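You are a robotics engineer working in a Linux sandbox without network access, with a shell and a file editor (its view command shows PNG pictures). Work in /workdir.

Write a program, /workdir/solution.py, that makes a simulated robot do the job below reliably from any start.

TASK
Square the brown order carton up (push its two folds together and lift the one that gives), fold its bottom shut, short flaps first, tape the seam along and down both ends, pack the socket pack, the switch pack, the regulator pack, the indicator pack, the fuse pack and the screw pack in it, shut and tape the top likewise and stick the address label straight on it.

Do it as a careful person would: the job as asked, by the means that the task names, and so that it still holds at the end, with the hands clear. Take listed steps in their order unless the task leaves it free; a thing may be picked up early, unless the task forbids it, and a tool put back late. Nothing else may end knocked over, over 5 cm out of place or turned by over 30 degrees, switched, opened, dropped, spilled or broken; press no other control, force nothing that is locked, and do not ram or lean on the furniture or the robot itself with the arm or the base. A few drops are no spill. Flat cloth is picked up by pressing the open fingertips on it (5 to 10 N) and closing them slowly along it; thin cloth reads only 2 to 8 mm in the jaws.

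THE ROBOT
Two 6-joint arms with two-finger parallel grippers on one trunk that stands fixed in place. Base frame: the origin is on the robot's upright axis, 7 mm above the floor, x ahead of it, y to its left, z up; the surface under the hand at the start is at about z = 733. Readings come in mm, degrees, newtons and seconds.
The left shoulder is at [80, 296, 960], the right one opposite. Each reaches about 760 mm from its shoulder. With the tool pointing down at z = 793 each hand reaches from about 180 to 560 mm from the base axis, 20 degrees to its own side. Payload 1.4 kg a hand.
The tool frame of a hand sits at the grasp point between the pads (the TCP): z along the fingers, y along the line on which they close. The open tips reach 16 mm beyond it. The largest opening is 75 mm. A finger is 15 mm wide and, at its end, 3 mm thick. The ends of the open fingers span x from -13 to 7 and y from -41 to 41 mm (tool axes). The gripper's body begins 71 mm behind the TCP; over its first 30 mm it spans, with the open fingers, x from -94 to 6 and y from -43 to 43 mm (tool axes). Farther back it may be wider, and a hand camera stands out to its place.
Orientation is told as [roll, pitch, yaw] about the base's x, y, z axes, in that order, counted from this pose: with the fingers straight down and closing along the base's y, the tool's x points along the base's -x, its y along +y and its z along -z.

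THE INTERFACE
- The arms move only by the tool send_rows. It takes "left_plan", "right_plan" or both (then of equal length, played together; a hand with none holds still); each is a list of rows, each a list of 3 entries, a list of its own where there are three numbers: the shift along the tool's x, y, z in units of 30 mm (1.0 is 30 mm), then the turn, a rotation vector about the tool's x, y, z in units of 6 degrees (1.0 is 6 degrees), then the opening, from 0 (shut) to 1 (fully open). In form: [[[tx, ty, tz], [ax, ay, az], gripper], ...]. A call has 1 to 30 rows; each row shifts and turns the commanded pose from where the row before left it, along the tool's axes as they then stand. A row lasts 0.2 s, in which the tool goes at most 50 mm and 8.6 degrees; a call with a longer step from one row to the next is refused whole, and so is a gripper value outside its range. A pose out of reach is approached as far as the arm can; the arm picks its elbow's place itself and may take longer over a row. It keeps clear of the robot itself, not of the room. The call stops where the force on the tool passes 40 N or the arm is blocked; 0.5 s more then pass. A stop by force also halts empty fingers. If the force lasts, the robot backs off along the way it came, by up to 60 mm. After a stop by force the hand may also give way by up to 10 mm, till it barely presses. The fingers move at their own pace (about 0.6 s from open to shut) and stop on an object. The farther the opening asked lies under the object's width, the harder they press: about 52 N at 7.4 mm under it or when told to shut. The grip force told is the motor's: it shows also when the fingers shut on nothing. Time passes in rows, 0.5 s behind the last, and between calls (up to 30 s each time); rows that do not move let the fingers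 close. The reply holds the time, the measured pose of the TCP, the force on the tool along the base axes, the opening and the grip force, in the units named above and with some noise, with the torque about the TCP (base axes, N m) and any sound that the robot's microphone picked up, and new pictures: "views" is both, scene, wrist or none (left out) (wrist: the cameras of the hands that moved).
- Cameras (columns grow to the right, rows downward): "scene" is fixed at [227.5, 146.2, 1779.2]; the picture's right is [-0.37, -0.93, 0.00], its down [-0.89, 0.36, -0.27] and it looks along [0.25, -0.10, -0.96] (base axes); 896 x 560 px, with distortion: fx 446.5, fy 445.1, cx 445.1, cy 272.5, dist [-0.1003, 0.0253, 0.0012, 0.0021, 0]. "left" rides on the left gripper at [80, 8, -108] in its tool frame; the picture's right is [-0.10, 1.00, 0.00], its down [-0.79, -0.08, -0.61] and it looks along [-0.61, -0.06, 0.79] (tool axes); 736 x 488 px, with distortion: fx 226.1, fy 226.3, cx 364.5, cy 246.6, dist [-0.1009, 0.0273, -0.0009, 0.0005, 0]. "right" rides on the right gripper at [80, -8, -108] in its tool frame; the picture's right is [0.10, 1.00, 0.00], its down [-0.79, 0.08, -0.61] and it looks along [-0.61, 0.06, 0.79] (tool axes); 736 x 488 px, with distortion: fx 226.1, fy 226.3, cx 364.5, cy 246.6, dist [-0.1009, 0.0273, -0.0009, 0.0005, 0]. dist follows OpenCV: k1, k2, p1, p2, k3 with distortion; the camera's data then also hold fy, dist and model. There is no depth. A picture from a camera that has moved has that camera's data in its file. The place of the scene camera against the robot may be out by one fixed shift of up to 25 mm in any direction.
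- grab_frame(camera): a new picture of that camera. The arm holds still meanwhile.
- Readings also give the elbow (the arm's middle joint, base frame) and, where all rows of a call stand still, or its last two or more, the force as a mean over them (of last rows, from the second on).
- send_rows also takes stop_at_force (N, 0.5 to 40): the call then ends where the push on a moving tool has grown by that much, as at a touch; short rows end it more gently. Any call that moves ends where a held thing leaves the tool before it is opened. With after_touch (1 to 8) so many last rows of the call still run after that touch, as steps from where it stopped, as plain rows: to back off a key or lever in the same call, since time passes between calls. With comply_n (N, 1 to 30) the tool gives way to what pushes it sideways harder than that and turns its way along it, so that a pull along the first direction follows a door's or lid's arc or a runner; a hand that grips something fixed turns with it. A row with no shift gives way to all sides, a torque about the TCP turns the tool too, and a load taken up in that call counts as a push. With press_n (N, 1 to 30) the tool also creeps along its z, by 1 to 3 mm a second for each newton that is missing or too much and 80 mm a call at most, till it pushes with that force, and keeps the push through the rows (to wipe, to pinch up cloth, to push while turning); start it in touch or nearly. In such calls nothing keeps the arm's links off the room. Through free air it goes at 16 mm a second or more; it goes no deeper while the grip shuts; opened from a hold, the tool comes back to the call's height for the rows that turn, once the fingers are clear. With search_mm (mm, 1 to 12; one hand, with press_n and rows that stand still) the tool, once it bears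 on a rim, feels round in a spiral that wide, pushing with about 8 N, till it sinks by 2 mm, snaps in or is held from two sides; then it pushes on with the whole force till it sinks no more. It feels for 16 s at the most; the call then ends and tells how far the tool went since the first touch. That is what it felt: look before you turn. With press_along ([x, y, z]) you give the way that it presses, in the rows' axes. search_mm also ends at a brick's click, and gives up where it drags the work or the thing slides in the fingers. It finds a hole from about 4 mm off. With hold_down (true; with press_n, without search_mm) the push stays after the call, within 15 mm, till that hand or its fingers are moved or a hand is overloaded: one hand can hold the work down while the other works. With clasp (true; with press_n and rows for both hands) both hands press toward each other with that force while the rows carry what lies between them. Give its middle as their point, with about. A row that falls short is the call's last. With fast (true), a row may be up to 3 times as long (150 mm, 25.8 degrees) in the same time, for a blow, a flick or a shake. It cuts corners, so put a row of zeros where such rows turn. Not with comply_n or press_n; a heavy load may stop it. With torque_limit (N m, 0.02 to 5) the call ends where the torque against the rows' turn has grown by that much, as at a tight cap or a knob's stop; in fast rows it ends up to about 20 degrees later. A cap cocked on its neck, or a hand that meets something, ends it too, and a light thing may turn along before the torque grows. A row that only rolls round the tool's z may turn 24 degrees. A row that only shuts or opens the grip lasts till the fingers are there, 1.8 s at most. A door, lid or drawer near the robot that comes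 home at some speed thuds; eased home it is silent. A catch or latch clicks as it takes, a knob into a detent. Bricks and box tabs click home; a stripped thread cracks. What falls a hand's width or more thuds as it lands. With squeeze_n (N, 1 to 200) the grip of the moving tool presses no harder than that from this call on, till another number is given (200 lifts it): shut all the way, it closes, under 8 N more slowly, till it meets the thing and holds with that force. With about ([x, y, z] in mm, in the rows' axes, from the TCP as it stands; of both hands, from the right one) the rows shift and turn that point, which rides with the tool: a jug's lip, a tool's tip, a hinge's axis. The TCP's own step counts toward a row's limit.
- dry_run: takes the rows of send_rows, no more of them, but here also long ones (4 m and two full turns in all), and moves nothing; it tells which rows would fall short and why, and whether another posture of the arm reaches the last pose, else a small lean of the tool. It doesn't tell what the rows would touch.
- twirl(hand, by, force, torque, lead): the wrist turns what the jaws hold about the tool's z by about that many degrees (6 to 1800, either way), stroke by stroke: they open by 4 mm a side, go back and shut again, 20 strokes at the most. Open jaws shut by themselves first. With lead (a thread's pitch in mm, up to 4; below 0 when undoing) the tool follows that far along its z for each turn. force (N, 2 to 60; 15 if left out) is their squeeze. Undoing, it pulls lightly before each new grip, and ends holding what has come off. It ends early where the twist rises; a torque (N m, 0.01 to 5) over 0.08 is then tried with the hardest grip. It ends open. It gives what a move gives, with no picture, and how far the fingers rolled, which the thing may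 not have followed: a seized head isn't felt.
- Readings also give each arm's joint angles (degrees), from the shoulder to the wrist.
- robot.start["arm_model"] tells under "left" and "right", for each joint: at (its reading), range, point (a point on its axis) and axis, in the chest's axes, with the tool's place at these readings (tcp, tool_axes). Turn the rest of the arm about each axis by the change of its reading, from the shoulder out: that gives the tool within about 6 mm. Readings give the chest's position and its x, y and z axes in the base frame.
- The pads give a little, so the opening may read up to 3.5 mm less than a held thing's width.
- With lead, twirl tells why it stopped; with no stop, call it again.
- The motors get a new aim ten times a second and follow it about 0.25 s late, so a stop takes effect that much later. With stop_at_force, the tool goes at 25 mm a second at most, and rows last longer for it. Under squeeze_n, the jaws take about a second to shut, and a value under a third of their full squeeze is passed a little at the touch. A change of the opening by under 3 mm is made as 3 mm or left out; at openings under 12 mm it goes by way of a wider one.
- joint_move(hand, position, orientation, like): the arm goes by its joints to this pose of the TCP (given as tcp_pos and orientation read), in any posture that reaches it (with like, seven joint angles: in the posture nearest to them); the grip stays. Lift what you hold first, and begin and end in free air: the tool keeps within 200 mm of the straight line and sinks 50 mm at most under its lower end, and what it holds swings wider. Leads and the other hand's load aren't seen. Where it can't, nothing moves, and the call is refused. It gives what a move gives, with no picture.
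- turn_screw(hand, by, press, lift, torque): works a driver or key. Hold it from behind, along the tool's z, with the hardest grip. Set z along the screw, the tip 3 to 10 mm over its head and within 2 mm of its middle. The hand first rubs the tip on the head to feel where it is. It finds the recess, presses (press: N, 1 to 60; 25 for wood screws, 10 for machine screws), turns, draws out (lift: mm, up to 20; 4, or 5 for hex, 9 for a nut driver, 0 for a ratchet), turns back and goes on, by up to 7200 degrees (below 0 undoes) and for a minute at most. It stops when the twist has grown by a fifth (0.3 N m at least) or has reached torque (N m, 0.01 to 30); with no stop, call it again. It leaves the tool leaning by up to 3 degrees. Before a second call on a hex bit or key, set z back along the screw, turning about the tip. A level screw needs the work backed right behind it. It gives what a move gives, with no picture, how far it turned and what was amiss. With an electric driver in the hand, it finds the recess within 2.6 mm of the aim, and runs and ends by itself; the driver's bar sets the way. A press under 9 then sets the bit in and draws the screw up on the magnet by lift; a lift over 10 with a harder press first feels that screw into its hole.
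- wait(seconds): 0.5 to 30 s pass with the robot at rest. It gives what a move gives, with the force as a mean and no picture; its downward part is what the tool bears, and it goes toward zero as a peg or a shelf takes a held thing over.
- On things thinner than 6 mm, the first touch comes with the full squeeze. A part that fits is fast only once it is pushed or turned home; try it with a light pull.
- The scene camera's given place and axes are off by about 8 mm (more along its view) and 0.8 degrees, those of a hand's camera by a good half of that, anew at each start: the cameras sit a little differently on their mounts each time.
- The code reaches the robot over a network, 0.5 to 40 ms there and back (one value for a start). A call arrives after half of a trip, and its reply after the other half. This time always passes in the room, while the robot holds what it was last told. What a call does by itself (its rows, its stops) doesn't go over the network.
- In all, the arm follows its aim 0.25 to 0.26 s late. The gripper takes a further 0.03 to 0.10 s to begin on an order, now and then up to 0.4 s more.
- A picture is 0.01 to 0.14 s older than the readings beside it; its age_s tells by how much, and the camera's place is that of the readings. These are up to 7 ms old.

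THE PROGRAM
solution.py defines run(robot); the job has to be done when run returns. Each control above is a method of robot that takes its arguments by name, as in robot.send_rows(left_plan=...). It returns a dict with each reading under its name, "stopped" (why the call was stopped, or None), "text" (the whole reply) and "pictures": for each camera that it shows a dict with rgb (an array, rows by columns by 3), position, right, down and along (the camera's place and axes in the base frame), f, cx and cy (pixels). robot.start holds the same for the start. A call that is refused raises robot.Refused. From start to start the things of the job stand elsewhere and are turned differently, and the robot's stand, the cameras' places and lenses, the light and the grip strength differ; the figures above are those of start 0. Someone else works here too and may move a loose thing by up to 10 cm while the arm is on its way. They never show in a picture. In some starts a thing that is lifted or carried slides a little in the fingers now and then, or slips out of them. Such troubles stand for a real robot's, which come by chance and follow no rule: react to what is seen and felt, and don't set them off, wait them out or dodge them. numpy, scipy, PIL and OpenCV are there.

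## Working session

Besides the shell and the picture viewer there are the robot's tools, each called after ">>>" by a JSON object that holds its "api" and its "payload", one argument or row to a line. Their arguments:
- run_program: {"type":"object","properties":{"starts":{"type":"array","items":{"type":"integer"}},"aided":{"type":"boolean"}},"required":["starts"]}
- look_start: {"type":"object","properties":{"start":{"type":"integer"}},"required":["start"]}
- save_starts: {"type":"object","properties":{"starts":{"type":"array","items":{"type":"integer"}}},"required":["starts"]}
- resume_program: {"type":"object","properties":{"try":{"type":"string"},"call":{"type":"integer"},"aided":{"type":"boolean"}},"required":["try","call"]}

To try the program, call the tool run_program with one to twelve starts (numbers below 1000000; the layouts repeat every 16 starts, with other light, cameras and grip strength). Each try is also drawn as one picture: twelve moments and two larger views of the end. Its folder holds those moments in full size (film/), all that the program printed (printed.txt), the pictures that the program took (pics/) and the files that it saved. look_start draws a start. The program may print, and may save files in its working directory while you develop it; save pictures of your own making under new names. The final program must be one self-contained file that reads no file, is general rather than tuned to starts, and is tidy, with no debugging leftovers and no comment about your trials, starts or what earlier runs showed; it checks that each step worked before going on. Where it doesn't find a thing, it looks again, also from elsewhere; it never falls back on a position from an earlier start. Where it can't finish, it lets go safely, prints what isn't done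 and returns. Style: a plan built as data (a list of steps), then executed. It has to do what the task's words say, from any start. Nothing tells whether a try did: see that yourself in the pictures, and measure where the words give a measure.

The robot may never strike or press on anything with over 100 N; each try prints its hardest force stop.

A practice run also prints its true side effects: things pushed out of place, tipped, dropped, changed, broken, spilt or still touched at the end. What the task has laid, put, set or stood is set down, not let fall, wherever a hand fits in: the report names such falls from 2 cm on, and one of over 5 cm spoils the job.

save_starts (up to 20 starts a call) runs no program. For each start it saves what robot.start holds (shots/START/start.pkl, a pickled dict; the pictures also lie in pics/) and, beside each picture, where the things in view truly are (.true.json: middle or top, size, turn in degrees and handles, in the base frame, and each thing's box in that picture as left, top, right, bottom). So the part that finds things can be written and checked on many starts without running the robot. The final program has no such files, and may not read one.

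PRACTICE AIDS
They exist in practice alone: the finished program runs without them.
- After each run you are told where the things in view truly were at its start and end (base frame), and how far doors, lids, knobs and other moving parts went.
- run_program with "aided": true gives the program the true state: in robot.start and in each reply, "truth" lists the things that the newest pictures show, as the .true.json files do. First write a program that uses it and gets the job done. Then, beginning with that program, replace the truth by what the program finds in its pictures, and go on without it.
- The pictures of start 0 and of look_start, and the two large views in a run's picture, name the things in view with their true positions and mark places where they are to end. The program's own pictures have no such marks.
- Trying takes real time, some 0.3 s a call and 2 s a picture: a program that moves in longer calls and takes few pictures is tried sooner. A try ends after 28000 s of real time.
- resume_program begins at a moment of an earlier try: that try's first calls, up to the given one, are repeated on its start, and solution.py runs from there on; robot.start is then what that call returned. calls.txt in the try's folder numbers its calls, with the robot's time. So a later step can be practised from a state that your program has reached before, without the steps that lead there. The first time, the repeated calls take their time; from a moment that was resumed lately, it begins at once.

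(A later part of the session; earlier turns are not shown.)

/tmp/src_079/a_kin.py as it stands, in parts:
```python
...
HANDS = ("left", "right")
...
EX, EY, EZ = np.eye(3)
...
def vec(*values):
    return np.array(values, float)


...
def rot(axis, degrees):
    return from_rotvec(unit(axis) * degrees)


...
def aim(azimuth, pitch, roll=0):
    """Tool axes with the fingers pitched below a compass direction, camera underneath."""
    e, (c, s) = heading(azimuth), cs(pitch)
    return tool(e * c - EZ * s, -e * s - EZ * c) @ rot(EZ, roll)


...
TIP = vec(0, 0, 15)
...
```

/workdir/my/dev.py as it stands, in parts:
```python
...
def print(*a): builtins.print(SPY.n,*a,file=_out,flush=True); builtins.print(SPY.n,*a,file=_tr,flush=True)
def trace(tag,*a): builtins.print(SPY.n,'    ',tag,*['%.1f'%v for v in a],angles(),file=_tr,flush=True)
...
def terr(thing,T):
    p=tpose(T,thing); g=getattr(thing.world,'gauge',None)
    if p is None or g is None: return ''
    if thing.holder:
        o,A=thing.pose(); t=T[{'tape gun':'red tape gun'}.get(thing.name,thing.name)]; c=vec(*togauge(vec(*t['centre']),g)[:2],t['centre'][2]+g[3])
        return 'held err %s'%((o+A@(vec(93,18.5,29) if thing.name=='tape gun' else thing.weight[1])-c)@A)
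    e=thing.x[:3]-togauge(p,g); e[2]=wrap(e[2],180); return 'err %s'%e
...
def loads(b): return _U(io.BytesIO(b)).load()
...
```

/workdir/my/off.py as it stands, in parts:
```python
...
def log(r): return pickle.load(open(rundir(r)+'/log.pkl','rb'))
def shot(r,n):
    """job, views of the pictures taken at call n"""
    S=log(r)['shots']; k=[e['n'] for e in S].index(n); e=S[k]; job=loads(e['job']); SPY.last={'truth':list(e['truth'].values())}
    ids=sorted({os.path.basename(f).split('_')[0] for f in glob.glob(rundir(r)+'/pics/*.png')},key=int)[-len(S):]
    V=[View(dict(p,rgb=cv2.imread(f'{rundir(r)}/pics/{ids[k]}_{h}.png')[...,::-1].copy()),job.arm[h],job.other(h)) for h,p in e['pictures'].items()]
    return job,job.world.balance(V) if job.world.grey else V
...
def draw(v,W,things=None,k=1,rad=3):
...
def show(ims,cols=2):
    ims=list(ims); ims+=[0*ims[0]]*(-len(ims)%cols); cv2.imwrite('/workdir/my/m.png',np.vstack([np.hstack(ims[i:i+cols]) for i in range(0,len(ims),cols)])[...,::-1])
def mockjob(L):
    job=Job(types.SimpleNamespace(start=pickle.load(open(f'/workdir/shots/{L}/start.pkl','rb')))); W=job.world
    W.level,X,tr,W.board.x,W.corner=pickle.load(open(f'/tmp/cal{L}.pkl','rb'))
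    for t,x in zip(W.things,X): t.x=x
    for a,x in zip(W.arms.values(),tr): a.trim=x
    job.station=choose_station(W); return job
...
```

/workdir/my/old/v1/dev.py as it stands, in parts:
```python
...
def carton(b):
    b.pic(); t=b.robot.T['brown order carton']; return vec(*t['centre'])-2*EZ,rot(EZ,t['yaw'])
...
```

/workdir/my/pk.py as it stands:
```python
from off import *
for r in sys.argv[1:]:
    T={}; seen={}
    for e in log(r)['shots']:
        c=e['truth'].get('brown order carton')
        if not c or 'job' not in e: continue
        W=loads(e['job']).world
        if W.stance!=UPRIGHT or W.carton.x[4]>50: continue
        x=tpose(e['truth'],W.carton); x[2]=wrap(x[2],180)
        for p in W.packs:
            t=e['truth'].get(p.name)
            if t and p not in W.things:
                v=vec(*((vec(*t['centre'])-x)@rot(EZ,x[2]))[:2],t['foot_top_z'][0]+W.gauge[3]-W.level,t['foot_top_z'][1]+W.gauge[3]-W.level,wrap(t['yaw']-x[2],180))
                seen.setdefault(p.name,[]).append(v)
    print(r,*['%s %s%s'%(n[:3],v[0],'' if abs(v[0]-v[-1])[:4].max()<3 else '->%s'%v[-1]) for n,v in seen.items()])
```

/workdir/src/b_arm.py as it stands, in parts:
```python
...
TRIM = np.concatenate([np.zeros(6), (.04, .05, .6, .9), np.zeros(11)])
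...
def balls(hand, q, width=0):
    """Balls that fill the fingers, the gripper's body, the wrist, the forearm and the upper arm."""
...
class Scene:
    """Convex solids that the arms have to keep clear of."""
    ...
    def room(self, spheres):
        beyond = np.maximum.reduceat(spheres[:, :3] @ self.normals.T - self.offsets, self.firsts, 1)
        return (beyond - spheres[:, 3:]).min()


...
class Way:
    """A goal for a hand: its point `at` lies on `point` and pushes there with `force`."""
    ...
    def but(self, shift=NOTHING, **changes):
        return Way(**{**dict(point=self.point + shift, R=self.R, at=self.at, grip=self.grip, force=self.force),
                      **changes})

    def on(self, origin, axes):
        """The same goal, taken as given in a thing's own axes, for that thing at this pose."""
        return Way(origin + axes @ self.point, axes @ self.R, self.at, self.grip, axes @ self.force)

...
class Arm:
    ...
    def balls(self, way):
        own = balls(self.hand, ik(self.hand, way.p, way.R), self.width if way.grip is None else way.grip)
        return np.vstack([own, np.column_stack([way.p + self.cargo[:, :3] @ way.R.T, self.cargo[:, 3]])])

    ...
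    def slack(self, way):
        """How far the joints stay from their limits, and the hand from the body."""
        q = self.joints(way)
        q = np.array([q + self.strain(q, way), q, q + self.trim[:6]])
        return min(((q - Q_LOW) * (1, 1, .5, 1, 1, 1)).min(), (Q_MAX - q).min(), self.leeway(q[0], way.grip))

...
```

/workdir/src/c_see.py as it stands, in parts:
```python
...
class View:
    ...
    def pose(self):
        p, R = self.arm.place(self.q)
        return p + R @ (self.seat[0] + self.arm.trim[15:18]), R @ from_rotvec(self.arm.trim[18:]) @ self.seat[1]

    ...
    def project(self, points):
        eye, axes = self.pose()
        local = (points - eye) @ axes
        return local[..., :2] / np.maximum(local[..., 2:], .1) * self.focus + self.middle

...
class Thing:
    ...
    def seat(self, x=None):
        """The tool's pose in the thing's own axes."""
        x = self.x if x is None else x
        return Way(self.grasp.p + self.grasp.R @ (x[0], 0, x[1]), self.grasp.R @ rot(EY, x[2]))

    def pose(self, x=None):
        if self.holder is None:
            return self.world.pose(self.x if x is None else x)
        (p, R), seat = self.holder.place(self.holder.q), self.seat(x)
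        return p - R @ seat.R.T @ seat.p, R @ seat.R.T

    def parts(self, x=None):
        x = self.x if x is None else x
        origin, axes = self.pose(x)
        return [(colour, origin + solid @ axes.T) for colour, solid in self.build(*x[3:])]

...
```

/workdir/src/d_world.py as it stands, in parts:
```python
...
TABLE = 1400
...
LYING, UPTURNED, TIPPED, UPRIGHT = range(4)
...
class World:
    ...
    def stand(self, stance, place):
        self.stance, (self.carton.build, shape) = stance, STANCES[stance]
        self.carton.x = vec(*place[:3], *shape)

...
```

View /workdir/my/m.png

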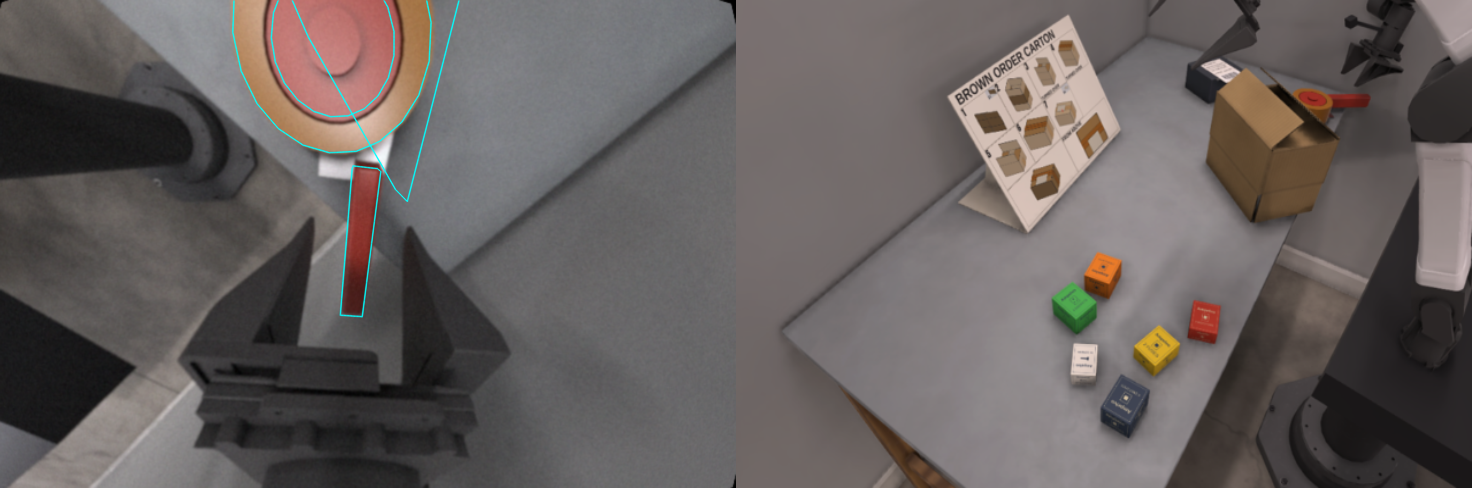

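```bash
cd /workdir/my; cat > v2.py <<'E'
from off import *
ims=[]
for r,n,h in (('080_start27',201,0),('080_start27',27,1),('080_start33',27,1),('080_start28',27,1)):
    job,V=shot(r,n)
    if n<30:
        J=loads(log(r)['states'][0]['job']); job.world=J.world
        for k in HANDS: job.arm[k].trim=J.arm[k].trim
    W=job.world; v=V[h]; i=v.rgb.copy(); o,A=W.pose(W.corner)
    for a,b,c in (((0,-TABLE,0),(700,-TABLE,0),(0,255,255)),((0,-TABLE,0),(0,-TABLE+500,0),(0,255,255)),((-500,-TABLE-20,-W.level-7),(0,-TABLE-20,-W.level-7),(255,0,0))):
        P=v.project(o+np.linspace(a,b,30)@A.T)
        for p in P[abs(P).max(1)<3000]: cv2.circle(i,tuple(p.round().astype(int).tolist()),1,c,-1)
    ims.append(i)
show(ims)
E
python3 v2.py; grep -h -E "gauge|park" ../runs/07[5-9]_start11/out.txt | cut -c1-90
```

```text
(no output)
```

View /workdir/my/m.png

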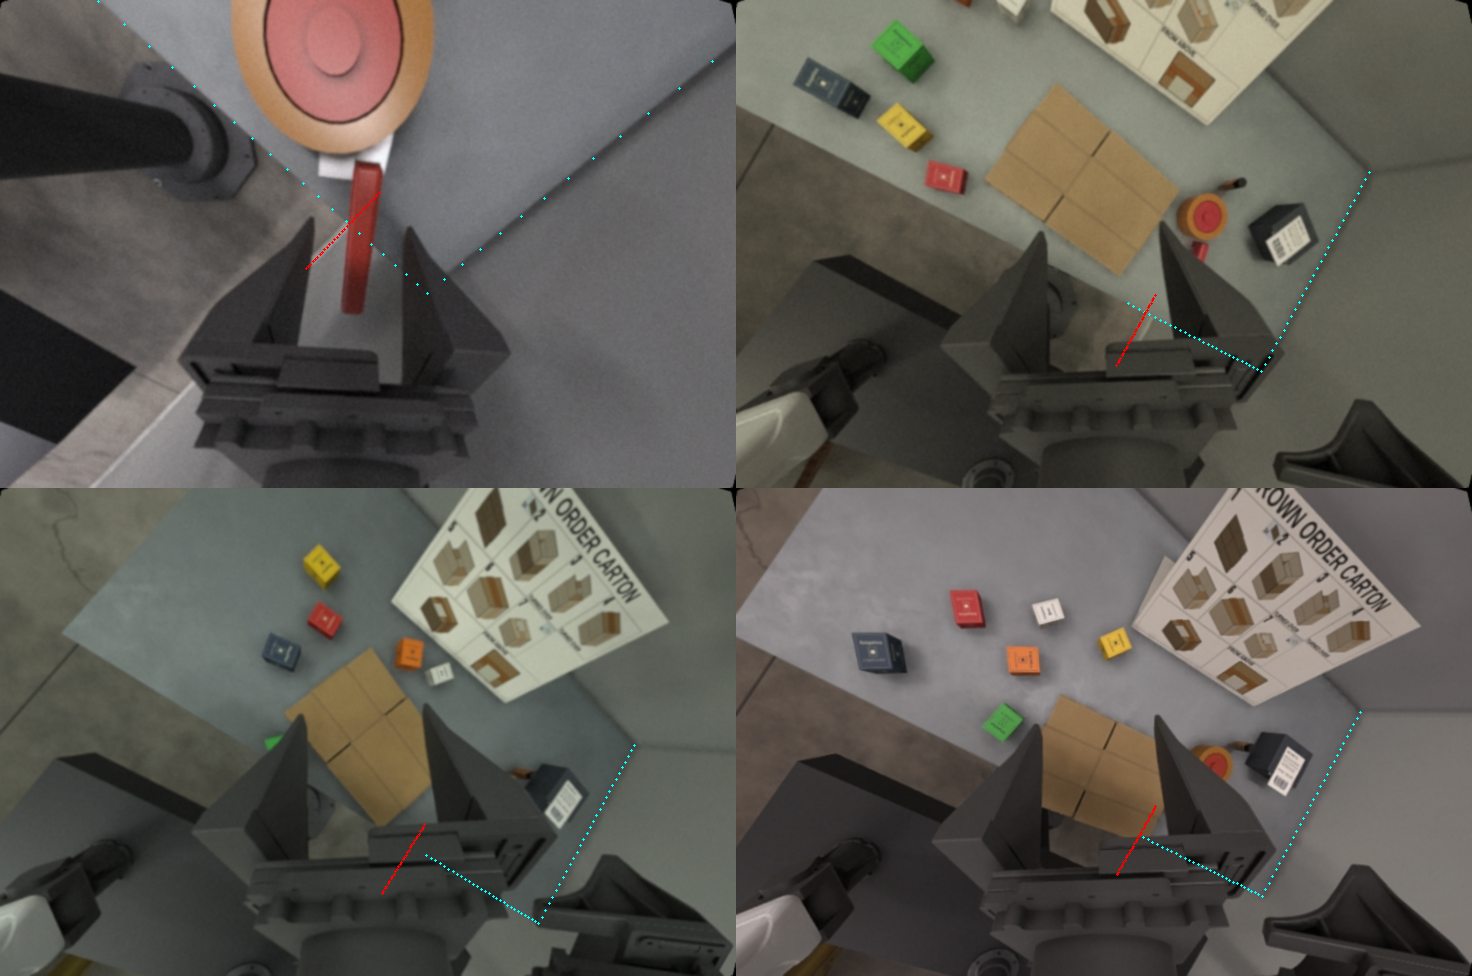

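```bash
cd /workdir/my; python3 pk.py 080_start{21,22,24,26,28,30,31,33,39}; for s in 21 22 24 26 28 30 31 33 39; do echo "-- $s"; awk '$2=="=="{s=$3} s>=15&&s<=20&&(/   down/||/ see (socket|switch|regulator|indicator|fuse|screw).*held/)' ../runs/080_start$s/trace.txt | sed -E 's/ d \[[^]]*\]//; s/held err/he/; s/ +/ /g' | paste - - | cut -c1-120; done; awk '$1>=344 && $1<=351' ../runs/080_start31/trace.txt | cut -c1-250
```

```text
080_start21 soc [29 24 4 53 -89]->[40 28 4 54 87] swi [-25 -5 3 66 -4]->[-29 -6 3 66 0] reg [42 -27 4 51 85] ind [-29 -60 7 35 0] fus [30 -0 48 83 89]->[35 1 48 82 -88] scr [-26 2 65 96 -1]
080_start22 soc [25 24 3 53 -89]->[26 35 3 55 81] swi [-32 -14 3 69 -11]->[-41 -2 3 65 -1] reg [45 -29 3 51 -90] ind [-27 -59 7 69 5]->[-25 -57 7 35 -1] fus [22 -1 47 83 -89]->[32 -5 48 81 -87] scr [-31 0 65 95 0]
080_start24 soc [28 22 4 53 -89] swi [-34 10 4 52 2]->[-41 12 4 52 -5] reg [33 -31 4 52 88]->[45 -31 4 51 -89] ind [-35 -57 7 35 -2] fus [25 -3 48 83 -90]->[32 -2 48 82 -88] scr [-34 0 47 81 0]
080_start26 soc [29 25 4 54 -87]->[44 25 4 53 -90] swi [-32 8 4 52 1]->[-37 14 4 53 -2] reg [32 -34 4 53 89]->[45 -30 4 52 -90] ind [-34 -56 8 36 -1] fus [23 2 48 84 -89]->[12 3 35 98 89] scr [-44 7 48 83 -1]
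080_start28 soc [27 23 4 53 -90]->[43 34 4 55 89] swi [-53 6 4 58 -87] reg [30 -28 4 68 89]->[43 -30 4 60 -87] ind [-30 -62 8 36 0] fus [23 0 51 89 88]->[-11 5 4 67 -90] scr [-44 1 54 87 -1]
080_start30 soc [26 23 4 52 -89]->[31 40 7 51 81] swi [-52 16 3 58 89] reg [29 -25 3 68 88]->[35 -8 3 53 2] ind [-31 -60 7 35 -1] fus [24 7 53 85 -90]->[31 8 53 85 -90] scr [-36 6 53 87 -1]
080_start31 soc [26 22 4 53 -89]->[39 38 7 52 75]
080_start33 soc [29 22 4 53 -86]->[44 23 4 53 -90] swi [-32 7 4 52 0]->[-41 13 4 53 -4] reg [40 -34 4 52 -90]->[45 -31 4 52 -90] ind [-30 -58 7 35 -1] fus [23 -1 48 83 -89]->[9 -1 31 100 88] scr [-44 -0 47 82 -1]
080_start39 soc [30 21 4 53 -86]->[44 37 7 52 -90] swi [-29 3 4 52 -2]->[-42 6 4 52 0] reg [30 -29 4 68 -88]->[45 -24 4 59 -87] ind [-30 -69 8 36 -2] fus [23 -4 51 89 88]->[6 -1 36 104 87] scr [-45 2 48 82 -3]
-- 21
314 see socket [1 -0 0] 0.22 he [0 -1 -3] 	315 down [-0 0 -1] he [2 0 -4]
328 see switch [-1 -1 -1] 0.18 he [1 -0 1] 	329 down [1 -13 33] he [0 2 -8]
356 see regulator [-2 -7 2] 0.25 he [-0 -1 -1] 	357 down [12 -7 31] he [1 0 -3]
368 see indicator [-4 -1 -1] 0.28 he [1 -2 1] 	369 down [-1 1 1] he [-1 -3 -0]
382 see fuse [-0 -1 0] 0.11 he [2 -1 0] 	383 down [1 -0 3] he [1 0 -1]
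395 see screw [0 0 0] 0.00 he [0 1 -2] 	396 down [2 -2 13] he [0 1 -3]
-- 22
306 see socket [0 0 0] 0.00 he [-1 -1 -1] 	307 down [-2 1 1] he [-0 2 -1]
320 see switch [-2 -1 0] 0.21 he [1 1 -1] 	321 down [-1 -9 35] he [-0 3 -8]
332 see regulator [0 2 1] 0.29 he [1 -1 0] 	333 down [12 -6 15] he [1 2 -1]
344 see indicator [-5 1 -1] 0.26 he [1 -1 3] 	345 down [10 -12 16] he [-1 8 -1]
356 see fuse [0 0 0] 0.00 he [-1 -1 -3] 	357 down [-2 1 -1] he [-1 2 -3]
368 see screw [0 0 0] 0.00 he [0 1 1] 	369 down [-3 -2 14] he [-1 0 -1]
-- 24
308 see socket [0 0 0] 0.00 he [-3 -0 -1] 	309 down [-4 -0 1] he [-1 1 -2]
320 see switch [7 -3 3] 0.38 he [-2 -2 -3] 	321 down [-6 -1 13] he [1 -4 -4]
332 see regulator [5 0 2] 0.42 he [2 -1 -2] 	333 down [5 -4 5] he [3 2 -3]
344 see indicator [4 1 2] 0.30 he [-2 -3 -2] 	345 down [-7 -1 1] he [2 -3 -3]
356 see fuse [4 -0 1] 0.05 he [3 -1 0] 	357 down [-3 -0 0] he [-2 1 -2]
368 see screw [0 0 0] 0.00 he [-1 -1 -5] 	369 down [-7 -0 2] he [1 -1 -6]
-- 26
369 see socket [2 -2 4] 0.28 he [1 -1 -2] 	370 down [-1 1 1] he [1 1 -3]
383 see switch [1 -0 1] 0.28 he [0 3 -3] 	384 down [-6 3 1] he [-1 4 -5]
395 see regulator [1 -1 1] 0.41 he [2 -1 -2] 	396 down [4 -3 7] he [1 1 -3]
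407 see indicator [-1 -3 -1] 0.33 he [1 2 -1] 	408 down [-6 3 1] he [-1 2 -1]
419 see fuse [2 -1 0] 0.20 he [1 -1 -1] 	420 down [-3 3 -1] he [0 2 -1]
433 see screw [0 0 0] 0.00 he [1 3 -2] 	434 down [-9 4 0] he [-0 1 -4]
-- 28
307 see socket [0 0 0] 0.00 he [2 -1 -6] 	308 down [-4 -1 -2] he [2 1 -5]
319 see switch [6 0 2] 0.39 he [1 3 -3] 	320 down [-5 -4 36] he [1 2 -6]
342 see regulator [-0 2 -0] 0.39 he [-1 -1 -0] 	343 down [1 -3 5] he [5 1 -6]
354 see indicator [-2 0 -0] 0.43 he [2 -1 0] 	355 down [0 -3 2] he [-1 -1 0]
366 see fuse [0 0 0] 0.00 he [-2 -0 -2] 	367 down [-0 1 4] he [-3 0 -2]
378 see screw [0 0 0] 0.00 he [1 -2 -3] 	379 down [-11 2 6] he [-0 -4 -1]
-- 30
435 see socket [0 0 0] 0.00 he [-3 -1 -1] 	436 down [-1 1 0] he [-4 1 -2]
449 see switch [3 -2 1] 0.26 he [2 5 -4] 	450 down [0 -7 31] he [0 6 -10]
473 see regulator [2 6 1] 0.33 he [1 -2 1] 	474 down [3 -3 6] he [3 2 -4]
487 see indicator [2 -0 -0] 0.36 he [2 0 0] 	488 down [-1 -4 2] he [-2 -1 -0]
501 see fuse [1 1 0] 0.17 he [4 -2 3] 	502 down [1 0 6] he [4 1 2]
515 see screw [0 0 0] 0.00 he [1 -1 1] 	516 down [-6 3 9] he [0 -2 0]
-- 31
335 see socket [0 0 0] 0.00 he [-2 0 -2] 	336 down [0 -0 2] he [-3 1 -2]
347 see switch [1 3 -1] 0.25 he [-0 2 1] 	348 down [-2 -7 37] he [-1 1 -5]
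-- 33
364 see socket [0 0 0] 0.00 he [-2 0 -3] 	365 down [-3 1 0] he [-3 2 -4]
378 see switch [1 -1 1] 0.21 he [1 3 -2] 	379 down [-6 2 1] he [-1 3 -3]
390 see regulator [1 3 -0] 0.44 he [-1 -0 -0] 	391 down [5 -5 6] he [-0 1 0]
404 see indicator [-3 2 -0] 0.26 he [1 -1 0] 	405 down [-3 -3 2] he [-1 -2 1]
416 see fuse [0 -0 0] 0.17 he [-3 1 -2] 	417 down [-2 1 -2] he [-3 1 -2]
430 see screw [0 0 0] 0.00 he [-0 1 -2] 	431 down [-10 1 -0] he [-0 0 -2]
-- 39
384 see socket [0 -1 0] 0.12 he [0 1 -1] 	385 down [-1 -0 3] he [1 -2 -1]
398 see switch [1 3 1] 0.28 he [1 -1 -0] 	399 down [-1 -1 2] he [-2 -1 -1]
410 see regulator [2 3 1] 0.38 he [-3 -2 1] 	411 down [5 -6 9] he [3 1 -2]
422 see indicator [-4 2 -1] 0.32 he [2 -3 1] 	423 down [1 -11 17] he [-1 -4 -0]
435 see fuse [-2 2 -0] 0.16 he [-6 -1 -3] 	436 down [-1 -1 4] he [-7 0 -3]
449 see screw [0 0 0] 0.00 he [1 1 -6] 	450 down [-11 -1 2] he [-1 -2 -6]
345    took switch pack miss [-1 -0 -3] width 49.0 held err [3 2 -3]
347    see switch [1 3 -1] d [1 3 -1] 0.25 held err [-0 2 1] 
347    see carton [410 77 -0 92 0 0 0 0] d [-0 -0 0] 0.71 err [1 -1 -0] lw88
347   slot [42, 24, 14, -4, -6] 18 [38 44 88 48 84 -53]
348    down [-2 -7 37] held err [-1 1 -5]
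350   >> ["left hand out of reach, approached as far as the arm can: row 1 (row 1: the arm can't take that pose from this posture; short by 0.0 mm and 4.0 degree"]
350 pack the switch pack: a pose was out of reach
```

```bash
cd /workdir/my; cat s4.py; cat > s10.py <<'E'
from off import *
job=mockjob(0); W=job.world; a=job.left; a.trim=TRIM.copy()
def best(X,Y,across,along,z,grip):
    W.stand(UPRIGHT,vec(X,Y,0)); sc=Scene([s for _,s in W.carton.parts()[1:]]); out=[]
    for pitch in range(55,130,5):
        for lean in range(-20,25,5):
            w=Way(vec(across,along,z),rot(EY,-lean)@aim(-90,pitch),TIP,grip).on(*W.carton.pose())
            r=sc.room(a.balls(w))
            if r>-12: out.append((r-.15*abs(lean),r,pitch,lean,w))
    for _,r,p,l,w in sorted(out,key=lambda o:-o[0]):
        if min(a.slack(w),a.slack(w.but(60*EZ)))>7: return '%3d/%3d/%3d'%(r,p,l)
    return '     -     '
for X,Y,z,grip in ((410,75,22,55),(445,75,22,55),(445,75,35,57),(445,75,78,57)):
    print(X,Y,z,grip)
    for across in (40,30,0,-30,-40):
        print('%4d'%across,*[best(X,Y,across,al,z,grip) for al in (-70,-55,-30,0,30,55,70)],sep=' | ')
E
OMP_NUM_THREADS=1 python3 s10.py
```

```text
import s3
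from s3 import *
base=list(parts); bn=list(names)
def arrange(*A):
  parts[:]=base; names[:]=bn; print()
  for a in A:
    s3.S=Scene(parts)
    R=sorted(((min(8,ev(way(*a[:4],p,l,a[4],b)))-.2*abs(l)-.1*abs(b)-.1*max(0,p-85),p,l,b) for p in range(56,104,3) for l in range(-21,22,3) if l*a[1]>=0 for b in(-12,-6,0,7) if a[2]+b+82*cs(p)[1]+127*cs(p)[0]<110),reverse=True)
    for e,p,l,b in R[:2]: w=way(*a[:4],p,l,a[4],b); print(a,p,l,b,round(ev(w)),why(w)[:3])
    x,y,z=next(v[1] for k,v in PACKS.items() if k.startswith(a[0])); x,y=(x,y) if a[4] else (y,x)
    parts.append(carton.pose()[0]+vec(*a[1:4])+block(-x/2,x/2,-y/2,y/2,0,z)); names.append(a[0])
arrange(('socket',34,25,5,0),('switch',-30,6,5,-90),('reg',34,-27,5,0),('ind',-28,-57,7,-90),('fuse',29,0,49,0),('screw',-32,3,49,-90))
410 75 22 55
  40 |   1/ 55/ 20 |   2/ 65/ 20 |   4/ 75/ 20 |   1/ 85/ 20 |   3/ 65/ 20 |   4/ 75/ 20 |   4/ 80/ 20
  30 |   5/ 55/ 15 |  11/ 60/ 20 |  10/ 75/ 20 |   1/ 85/ 15 |   5/ 65/ 15 |  10/ 75/ 20 |  10/ 80/ 20
   0 |   6/ 55/  5 |   8/ 60/  5 |   8/ 75/  5 |   1/ 85/  5 |   2/ 65/  5 |   3/ 75/ 10 |   5/ 85/ 10
 -30 |  -5/ 60/ -5 |  -4/ 65/ -5 |  -4/ 80/ -5 |  -4/ 85/ -5 |  -4/ 70/ -5 |  -4/ 80/ -5 |  -4/ 80/ -5
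 -40 |  -9/ 60/-10 |  -8/ 70/-10 |  -8/ 80/-10 |  -8/ 80/-10 |  -8/ 80/-10 |  -8/ 80/-10 |  -8/ 80/-10
445 75 22 55
  40 |   1/ 55/ 20 |   2/ 65/ 20 |   4/ 75/ 20 |   1/ 85/ 20 |   3/ 65/ 20 |   4/ 75/ 20 |   4/ 80/ 20
  30 |   5/ 55/ 15 |  11/ 60/ 20 |  10/ 75/ 20 |   1/ 85/ 15 |   5/ 65/ 15 |  10/ 75/ 20 |  10/ 80/ 20
   0 |   6/ 55/  5 |   7/ 60/  5 |   7/ 75/  5 |   1/ 85/  5 |   1/ 65/  5 |   3/ 75/ 10 |   5/ 85/ 10
 -30 |  -5/ 60/ -5 |  -4/ 65/ -5 |  -4/ 80/ -5 |  -4/ 85/ -5 |  -4/ 70/ -5 |  -4/ 80/ -5 |  -4/ 80/ -5
 -40 |  -9/ 60/-10 |  -8/ 70/-10 |  -8/ 80/-10 |  -8/ 80/-10 |  -8/ 80/-10 |  -8/ 80/-10 |  -8/ 80/-10
445 75 35 57
  40 |   0/ 55/ 20 |   2/ 65/ 20 |   3/ 75/ 20 |   1/ 90/ 20 |   2/ 65/ 20 |   3/ 75/ 20 |   3/ 80/ 20
  30 |   6/ 55/ 20 |  11/ 60/ 20 |  10/ 75/ 20 |   7/ 90/ 20 |   5/ 65/ 15 |  10/ 75/ 20 |  10/ 80/ 20
   0 |   6/ 55/  0 |  11/ 60/  0 |  10/ 75/  0 |   5/ 90/ 10 |   5/ 65/  0 |  10/ 75/  5 |  10/ 80/  5
 -30 |   0/ 55/-10 |   0/ 65/-10 |   0/ 70/-10 |  -5/ 85/ -5 |  -2/ 65/-10 |  -2/ 70/-10 |  -3/ 70/-10
 -40 |  -5/ 60/-15 |  -5/ 65/-15 |  -6/ 70/-15 |  -9/ 55/  0 |  -9/ 60/  0 |  -9/ 80/  0 |  -9/ 65/  0
445 75 78 57
  40 |   0/ 55/ 20 |   2/ 65/ 20 |   3/ 75/ 20 |   1/ 90/ 20 |   2/ 65/ 20 |   3/ 75/ 20 |   3/ 80/ 20
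  30 |   6/ 55/ 20 |  11/ 60/ 20 |  10/ 75/ 20 |  11/ 90/ 20 |  11/ 60/ 20 |  12/ 70/ 20 |  13/ 80/ 20
   0 |   6/ 55/  0 |  11/ 60/  0 |  10/ 75/  0 |  12/ 90/  0 |  18/100/  0 |  18/100/  0 |  18/100/  0
 -30 |   6/ 55/-20 |  11/ 60/-20 |   3/ 70/-15 |   0/ 85/-10 |  11/ 60/-20 |   6/ 75/-15 |   6/ 80/-15
 -40 |   0/ 55/-20 |   2/ 65/-20 |  -3/ 75/-15 |  -7/ 65/-15 |   2/ 65/-20 |   2/ 70/-20 |  -1/ 70/-20
```

```bash
cd /workdir/my; for s in 33 39 24; do awk '$2=="=="{s=$3} s>=28' ../runs/080_start$s/trace.txt | cut -c1-150; done; python3 - <<'E'
from off import *
for r in ('080_start33','080_start39','080_start24'):
  for e in log(r)['shots'][-3:]:
    t=e['truth'].get('address label'); c=e['truth'].get('brown order carton')
    if t: print(r,e['n'],t['centre'],t['yaw'],t['tilt'],t['foot_top_z'],t['size'],c and c['centre'],list(e['pictures']))
E
```

```text
627 == 28 lay the address label on t1443 real 1482
629    see label [604 -519 -8] d [1 -1 -0] 0.67 err [0 -2 -0] 
636    see carton [436 135 -3 92 90 90 90 90] d [3 136 -2] 0.39 err [4 132 -2] bb90 rb90 fb90 bt90 lt90 ft90
636    label at [-4 8] 0.0 [113 77] 0.8 2.0
643 == 29 press the label down t1490 real 1528
650    see carton [433 -3 -0 92 90 90 90 90] d [-3 -138 2] 0.75 err [1 -6 1] lw87 bt90 lt90 rt92 ft90
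650    label at [-5 36] -6.4 [107 77] 0.8 2.1
650 press the label down: the label does not lie straight on the carton
662    see carton [431 -1 -1 92 90 90 90 90] d [-1 2 -1] 0.70 err [0 -4 0] 
662    see tape [381 -370 1] d [0 -2 0] 0.56 err [0 1 -0] 
662    see label [626 -510 -8] d [22 9 0] 0.23 err [168 -547 89] 
668    see carton [432 -1 -1 92 90 90 90 90] d [0 0 0] 0.72 err [1 -4 0] lw87 bt90 lt90 rt92 ft90
668    label at [-6 35] -6.0 [108 76] 0.9 2.0
668 == 30 take the hands away t1556 real 1596
669 == end t1558 real 1598
672 == 28 lay the address label on t1513 real 1613
674    see label [589 -310 -22] d [-2 1 -0] 0.66 err [-1 1 -1] 
681    see carton [425 248 -2 91 90 90 90 90] d [2 126 -0] 0.38 err [3 125 -1] lw89 bb90 fb90 bt90 lt90 ft90
681    label at [2 2] 0.0 [111 75] 0.8 1.8
688 == 29 press the label down t1561 real 1673
694    see carton [424 123 -2 91 90 90 90 90] d [-2 -125 0] 0.58 err [2 1 -0] lw89 bt90 lt90 rt91 ft90
694    label at [-3 60] -8.3 [62 76] 0.8 2.0
694 press the label down: the label does not lie straight on the carton
706    see carton [423 122 -2 91 90 90 90 90] d [-1 -1 -0] 0.63  lt90
706    see tape [408 -140 7] d [2 0 -1] 0.62  
706    see label [603 -339 -22] d [14 -29 1] 0.16 err [147 -546 78] 
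712    see carton [423 123 -2 92 90 90 90 90] d [0 1 0] 0.62 err [1 0 -0] lw89 bt90 lt90 rt91 ft90
712    label at [-3 59] -7.9 [62 76] 0.8 1.9
712 press the label down: the label does not lie straight on the carton
724    see carton [422 123 -2 92 90 90 90 90] d [-1 -0 -0] 0.65  lt90
724    see tape [408 -141 7] d [-0 -0 1] 0.66  
724    see label [603 -338 -22] d [14 -29 1] 0.16 err [147 -546 78] 
730    see carton [423 123 -2 92 90 90 90 90] d [0 0 0] 0.64  lw89 bb90 bt90 lt90 rt91 ft90
730    label at [-4 59] -7.4 [62 77] 0.8 1.9
730 press the label down: the label does not lie straight on the carton
742    see carton [423 122 -2 92 90 90 90 90] d [-0 -1 -0] 0.66  lt90
742    see tape [408 -140 7] d [-0 0 -1] 0.63  
742    see label [602 -338 -22] d [13 -29 1] 0.17 err [146 -546 78] 
742 FAILED
742 == end t1682 real 1762
633 == 28 lay the address label on t1408 real 1519
635    see label [364 -440 -1] d [-3 1 -0] 0.73 err [-3 1 -1] 
642    see carton [412 81 -3 92 90 90 90 89] d [4 81 2] 0.21 err [4 78 1] lw87 bb90 fb90 bt90 lt92 ft90
644    see carton [408 -1 -4 92 90 90 90 89] d [-1 -2 1] 0.63 err [-0 -5 0] lw87 bb90 fb90 bt90 lt92 ft90
644    label at [-1 3] -1.7 [113 77] 0.7 1.8
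651 == 29 press the label down t1454 real 1575
657    see carton [409 1 -5 92 90 90 90 89] d [1 2 -1] 0.62 err [1 -3 -1] lw87 bt90 lt92 rt91 ft90
657    label at [-4 1] 2.3 [75 113] 1.0 2.2
657 == 30 take the hands away t1475 real 1591
658 == end t1478 real 1592
080_start33 660 [459.0, 36.0, 854.0] -7.0 2 [853.0, 855.0] [76.0, 114.0, 0.0] [509.0, 0.0, 798.0] ['right', 'left']
080_start33 662 [459.0, 36.0, 854.0] -7.0 2 [853.0, 855.0] [76.0, 114.0, 0.0] [509.0, 0.0, 798.0] ['right', 'left']
080_start33 668 [459.0, 36.0, 853.0] -7.0 0 [853.0, 853.0] [76.0, 114.0, 0.0] [509.0, 0.0, 798.0] ['right', 'left']
080_start39 738 [457.0, 206.0, 842.0] -10.0 0 [842.0, 843.0] [76.0, 114.0, 0.0] None ['right', 'left']
080_start39 740 [457.0, 206.0, 842.0] -10.0 0 [842.0, 843.0] [76.0, 114.0, 0.0] [499.0, 118.0, 787.0] ['right', 'left']
080_start39 742 [457.0, 206.0, 842.0] -10.0 0 [842.0, 843.0] [76.0, 114.0, 0.0] None ['right', 'left']
080_start24 642 [439.0, -6.0, 916.0] -5.0 43 [879.0, 953.0] [76.0, 114.0, 0.0] [486.0, 1.0, 804.0] ['left']
080_start24 644 [439.0, -6.0, 916.0] -5.0 43 [879.0, 953.0] [76.0, 114.0, 0.0] [486.0, 1.0, 804.0] ['left']
080_start24 657 [438.0, 2.0, 859.0] -2.0 0 [858.0, 859.0] [76.0, 114.0, 0.0] [486.0, 1.0, 804.0] ['right', 'left']
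```

```bash
cd /workdir/my; python3 - <<'E'
from off import *
ims=[]
for r,n in (('080_start33',636),('080_start39',681)):
    job,V=shot(r,n); v=V[0]; ims+=[draw(v,job.world,rad=0),np.dstack([v.mask['brown'],v.free//2,v.free//2])]
show([cv2.resize(i,None,fx=.7,fy=.7) for i in ims])
E
for s in 21 22 28 30; do awk '$2=="=="{s=$3} s==28' ../runs/080_start$s/trace.txt | grep "see carton" | cut -c1-100; done
```

```text
582    see carton [415 153 -4 92 90 90 90 90] d [8 112 0] 0.19 err [7 108 1] lw87 bb90 rb90 fb90 bt9
584    see carton [409 41 -4 92 90 90 90 90] d [1 0 0] 0.72 err [0 -4 1] lw87 bb90 rb90 fb90 bt90 lt
595    see carton [432 90 0 91 90 90 90 90] d [-1 91 0] 0.25 err [-0 89 0] lw89 bb90 fb90 bt90 lt90 
597    see carton [434 -2 1 90 90 90 90 90] d [0 -1 1] 0.68 err [1 -3 1] lw89 bb90 fb90 bt90 lt90 ft
578    see carton [426 72 2 91 90 90 90 89] d [-3 72 1] 0.28 err [-2 70 1] lw89 bb90 fb90 bt90 lt90 
580    see carton [430 -2 2 91 90 90 90 89] d [1 -2 0] 0.67 err [2 -3 1] lw89 bb90 fb90 bt90 lt90 ft
792    see carton [408 63 1 89 90 90 90 90] d [-1 63 0] 0.28 err [-2 63 0] lw90 bb90 fb90 bt90 lt90 
794    see carton [409 0 1 89 90 90 90 90] d [-0 -0 0] 0.75 err [-1 -0 0] lw90 bb90 fb90 bt90 lt90 f
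```

View /workdir/my/m.png

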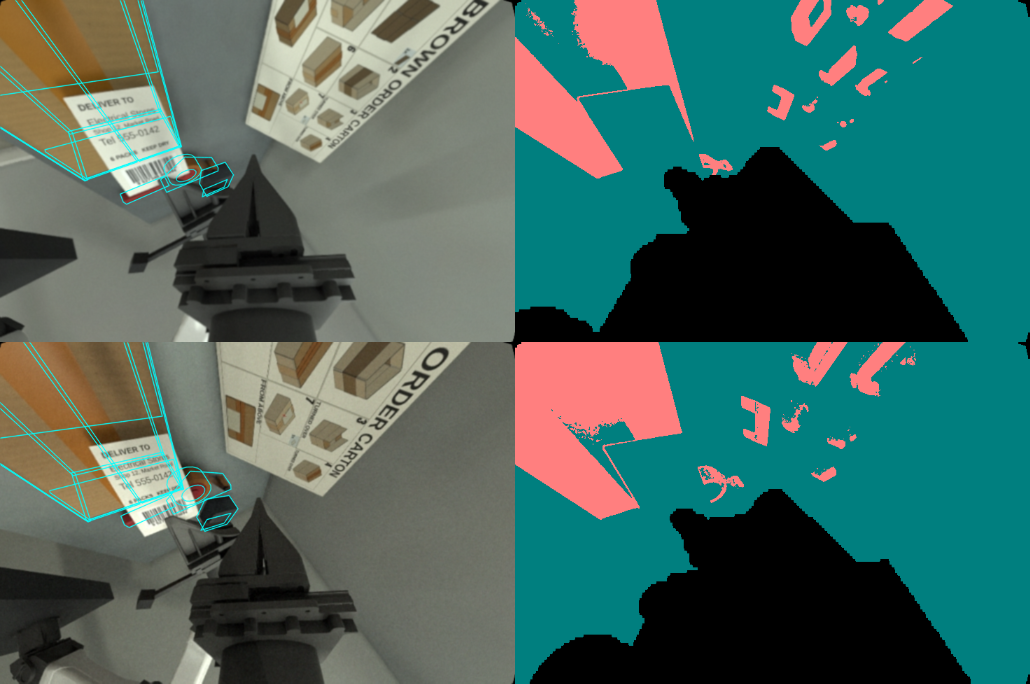

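```bash
cd /workdir/my; cat > rl.py <<'E'
import sys,glob,numpy as np
for d in sorted(sum((glob.glob('/workdir/runs/'+a) for a in sys.argv[1:]),[])):
    R=[];seat=''
    for l in open(d+'/trace.txt'):
        w=l.split()
        if len(w)>6 and w[1]=='roll': R.append([float(x) for x in w[2:7]])
        if 'see tape' in l and 'held' in l: seat=l[l.index('['):l.index(']')+1]+l[l.index('held err')+8:].rstrip()
        if len(w)==6 and w[1]=='tape':
            R=np.array(R); f=lambda r:'%3.0f%3.0f%3.0f'%tuple(r[2:])
            a=R[R[:,0]<-120]; b=R[abs(R[:,0])<120]; c=R[R[:,0]>120]
            print(d[-2:],w[0],'/'.join(w[2:5]),seat.ljust(22),'|',f(a[0]),f(a[-1]),'|',f(b[0]),f(b[len(b)//2]),f(b[-1]),'|',f(c[0]),f(c[1]),f(c[-1])); R=[]
        if 'roller left' in l: R=np.array(R); print(d[-2:],w[0],'LEFT',seat,R[-7:,:].round().astype(int).tolist()); R=[]
E
python3 rl.py '080*'
```

```text
21 272 3/12/3 [-1 2 -0] [1 0 2]      |  -4  0 -3  -1  0 -7 |   2 -1 -3  -0 -3 -3  -2 -5 -3 |   0  3  2   1  3  7  -1  3  6
21 540 3/12/3 [-0 -18 13] [1 1 0]    |  -1  3 -2   0  3 -5 |   3 -2 -4  -1 -2 -5   1 -3 -5 |   2  1  1   1  1  3  -1  2  2
22 259 3/12/3 [3 -2 -1] [-0 -0 1]    |   0 -1  2  -0 -1 -6 |  -0 -2 -1   0 -5 -2   2 -4 -3 |   1 -2  3   1 -2  7   0 -2  6
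22 549 3/12/3 [2 -0 -2] [0 -1 2]     |   2  1  0   1  0 -2 |   0 -0 -3  -1 -4 -3  -0 -5 -5 |   1 -3  4   2 -2  7  -0 -2  5
24 257 3/12/3 [-0 -2 -3] [2 -1 0]    |  -1  0  1   0  0 -6 |   3 -2 -2  -1 -5 -3  -1-10 -3 |  -2 -4  4   1 -4  7  -0 -3  6
24 512 LEFT [0 2 -1] [2 -1 2] [[81, 13, -2, -8, -5], [87, 13, 1, -5, -6], [93, 13, 1, -5, -5], [99, 13, 0, -4, -6], [105, 13, 0, -6, -6], [126, -12, 0, -9, 13], [126, -18, -15, -45, 27]]
24 599 3/12/3 [-0 -1 -2] [2 -2 1]    |   3  0  1   1  1 -3 |  -1  1 -5  -1 -4 -5   1 -6 -5 |   0 -4  2   0 -4  7  -0 -3  6
26 326 3/12/3 [2 2 -1] [2 -1 2]      |  -0 -0 -0   1  0 -9 |   1 -1 -2  -1 -4 -3   0 -4 -4 |   2 -3  4   2 -2  8  -1 -2  8
26 603 LEFT [1 1 -1] [3 -1 1] [[81, 13, 1, -3, -6], [87, 13, 1, -2, -6], [93, 13, 0, -1, -6], [99, 13, 0, -1, -6], [105, 13, -1, -3, -6], [126, -12, 2, -6, 13], [126, -18, -18, -44, 25]]
26 683 LEFT [1 2 -1] [2 -1 2] [[93, 13, 1, -3, -6], [99, 13, 0, -5, -6], [105, 13, -1, -4, -6], [126, -12, 2, -5, 11], [126, -18, 4, -5, 18], [126, -24, 6, -5, 24], [126, -30, 6, -6, 31]]
26 763 LEFT [1 -0 -1] [2 -1 2] [[93, 13, 0, -5, -6], [99, 13, 0, -6, -6], [105, 13, 0, -4, -6], [126, -12, 3, -6, 12], [126, -18, 6, -5, 18], [126, -24, 7, -5, 24], [126, -30, 7, -5, 32]]
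28 260 3/12/3 [-3 -4 -1] [1 -1 0]    |   2  0  2  -1  1 -4 |   0  2 -2  -0 -3 -2  -1 -6 -3 |   0 -4  4   2 -3  8   0 -2  8
28 531 3/12/3 [-2 -2 -2] [1 -2 2]    |   1  2  0   0  3 -2 |  -5  3 -4  -1 -5 -4  -1 -6 -5 |   0 -2  3   1 -1  6   0 -1  5
30 299 1/0/0 [-2 -15 13] [1 0 6]    |   1 -1 -3  -1  0 -4 |   1  0 -2  -2 -6 -2   0 -7 -3 |  -2 -9  4   1 -9  5   0 -9  8
30 391 3/12/3 [1 0 -2] [-0 -1 3]     |  -0  4  0   0  4 -4 |   2 -1 -1  -0 -4 -2  -0 -8 -4 |   1  0  2   2  0  6   0  0  5
30 748 3/12/3 [3 -2 -1] [-0 0 -0]    |   0  3 -0  -0  4 -6 |   1  0 -3  -2 -5 -4   1 -3 -5 |   2 -0  5   2  0 10  -0  0  7
31 276 3/12/3 [2 -5 -1] [1 -1 -7]    |   4  3  2  -0  4 -6 |   2 -3 -2  -1 -4 -2   0 -5 -4 |   3 -2  2   3 -1  5  -0 -1  6
33 317 3/12/3 [0 2 -1] [1 -0 1]      |   5 -1  2  -1  0 -2 |   3 -0 -2  -0 -2 -1  -1 -5 -2 |   0 -1 -1   1 -1  2   0  0  2
33 588 3/12/3 [3 -0 -2] [1 -1 2]     |   5  1  6   1  2  6 |  -3  5 -4  -1  0 -4   1 -4 -4 |  -0 -0  3   1  0  4  -1  1  4
39 249 LEFT [1 2 -1] [1 -3 -0] [[75, 13, 2, -7, -5], [81, 13, 1, -6, -5], [87, 13, 0, -6, -5], [93, 13, 0, -7, -5], [99, 13, -2, -6, -5], [105, 13, -1, -8, -5], [126, -12, -9, -25, 19]]
39 336 3/11/3 [-1 2 -2] [2 -3 2]     |   1  5 -0   1  6 -7 |   2 -2 -3  -1 -7 -4  -2 -8 -6 |   0 -0  2   1  0  5  -0  1  4
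39 631 3/12/3 [-1 -0 -1] [3 -3 1]    |   3  5  1  -0  6 -2 |  -0  0 -5  -1 -6 -6  -1 -7 -7 |   0 -1 -1   0 -1  3   0 -0  2
```

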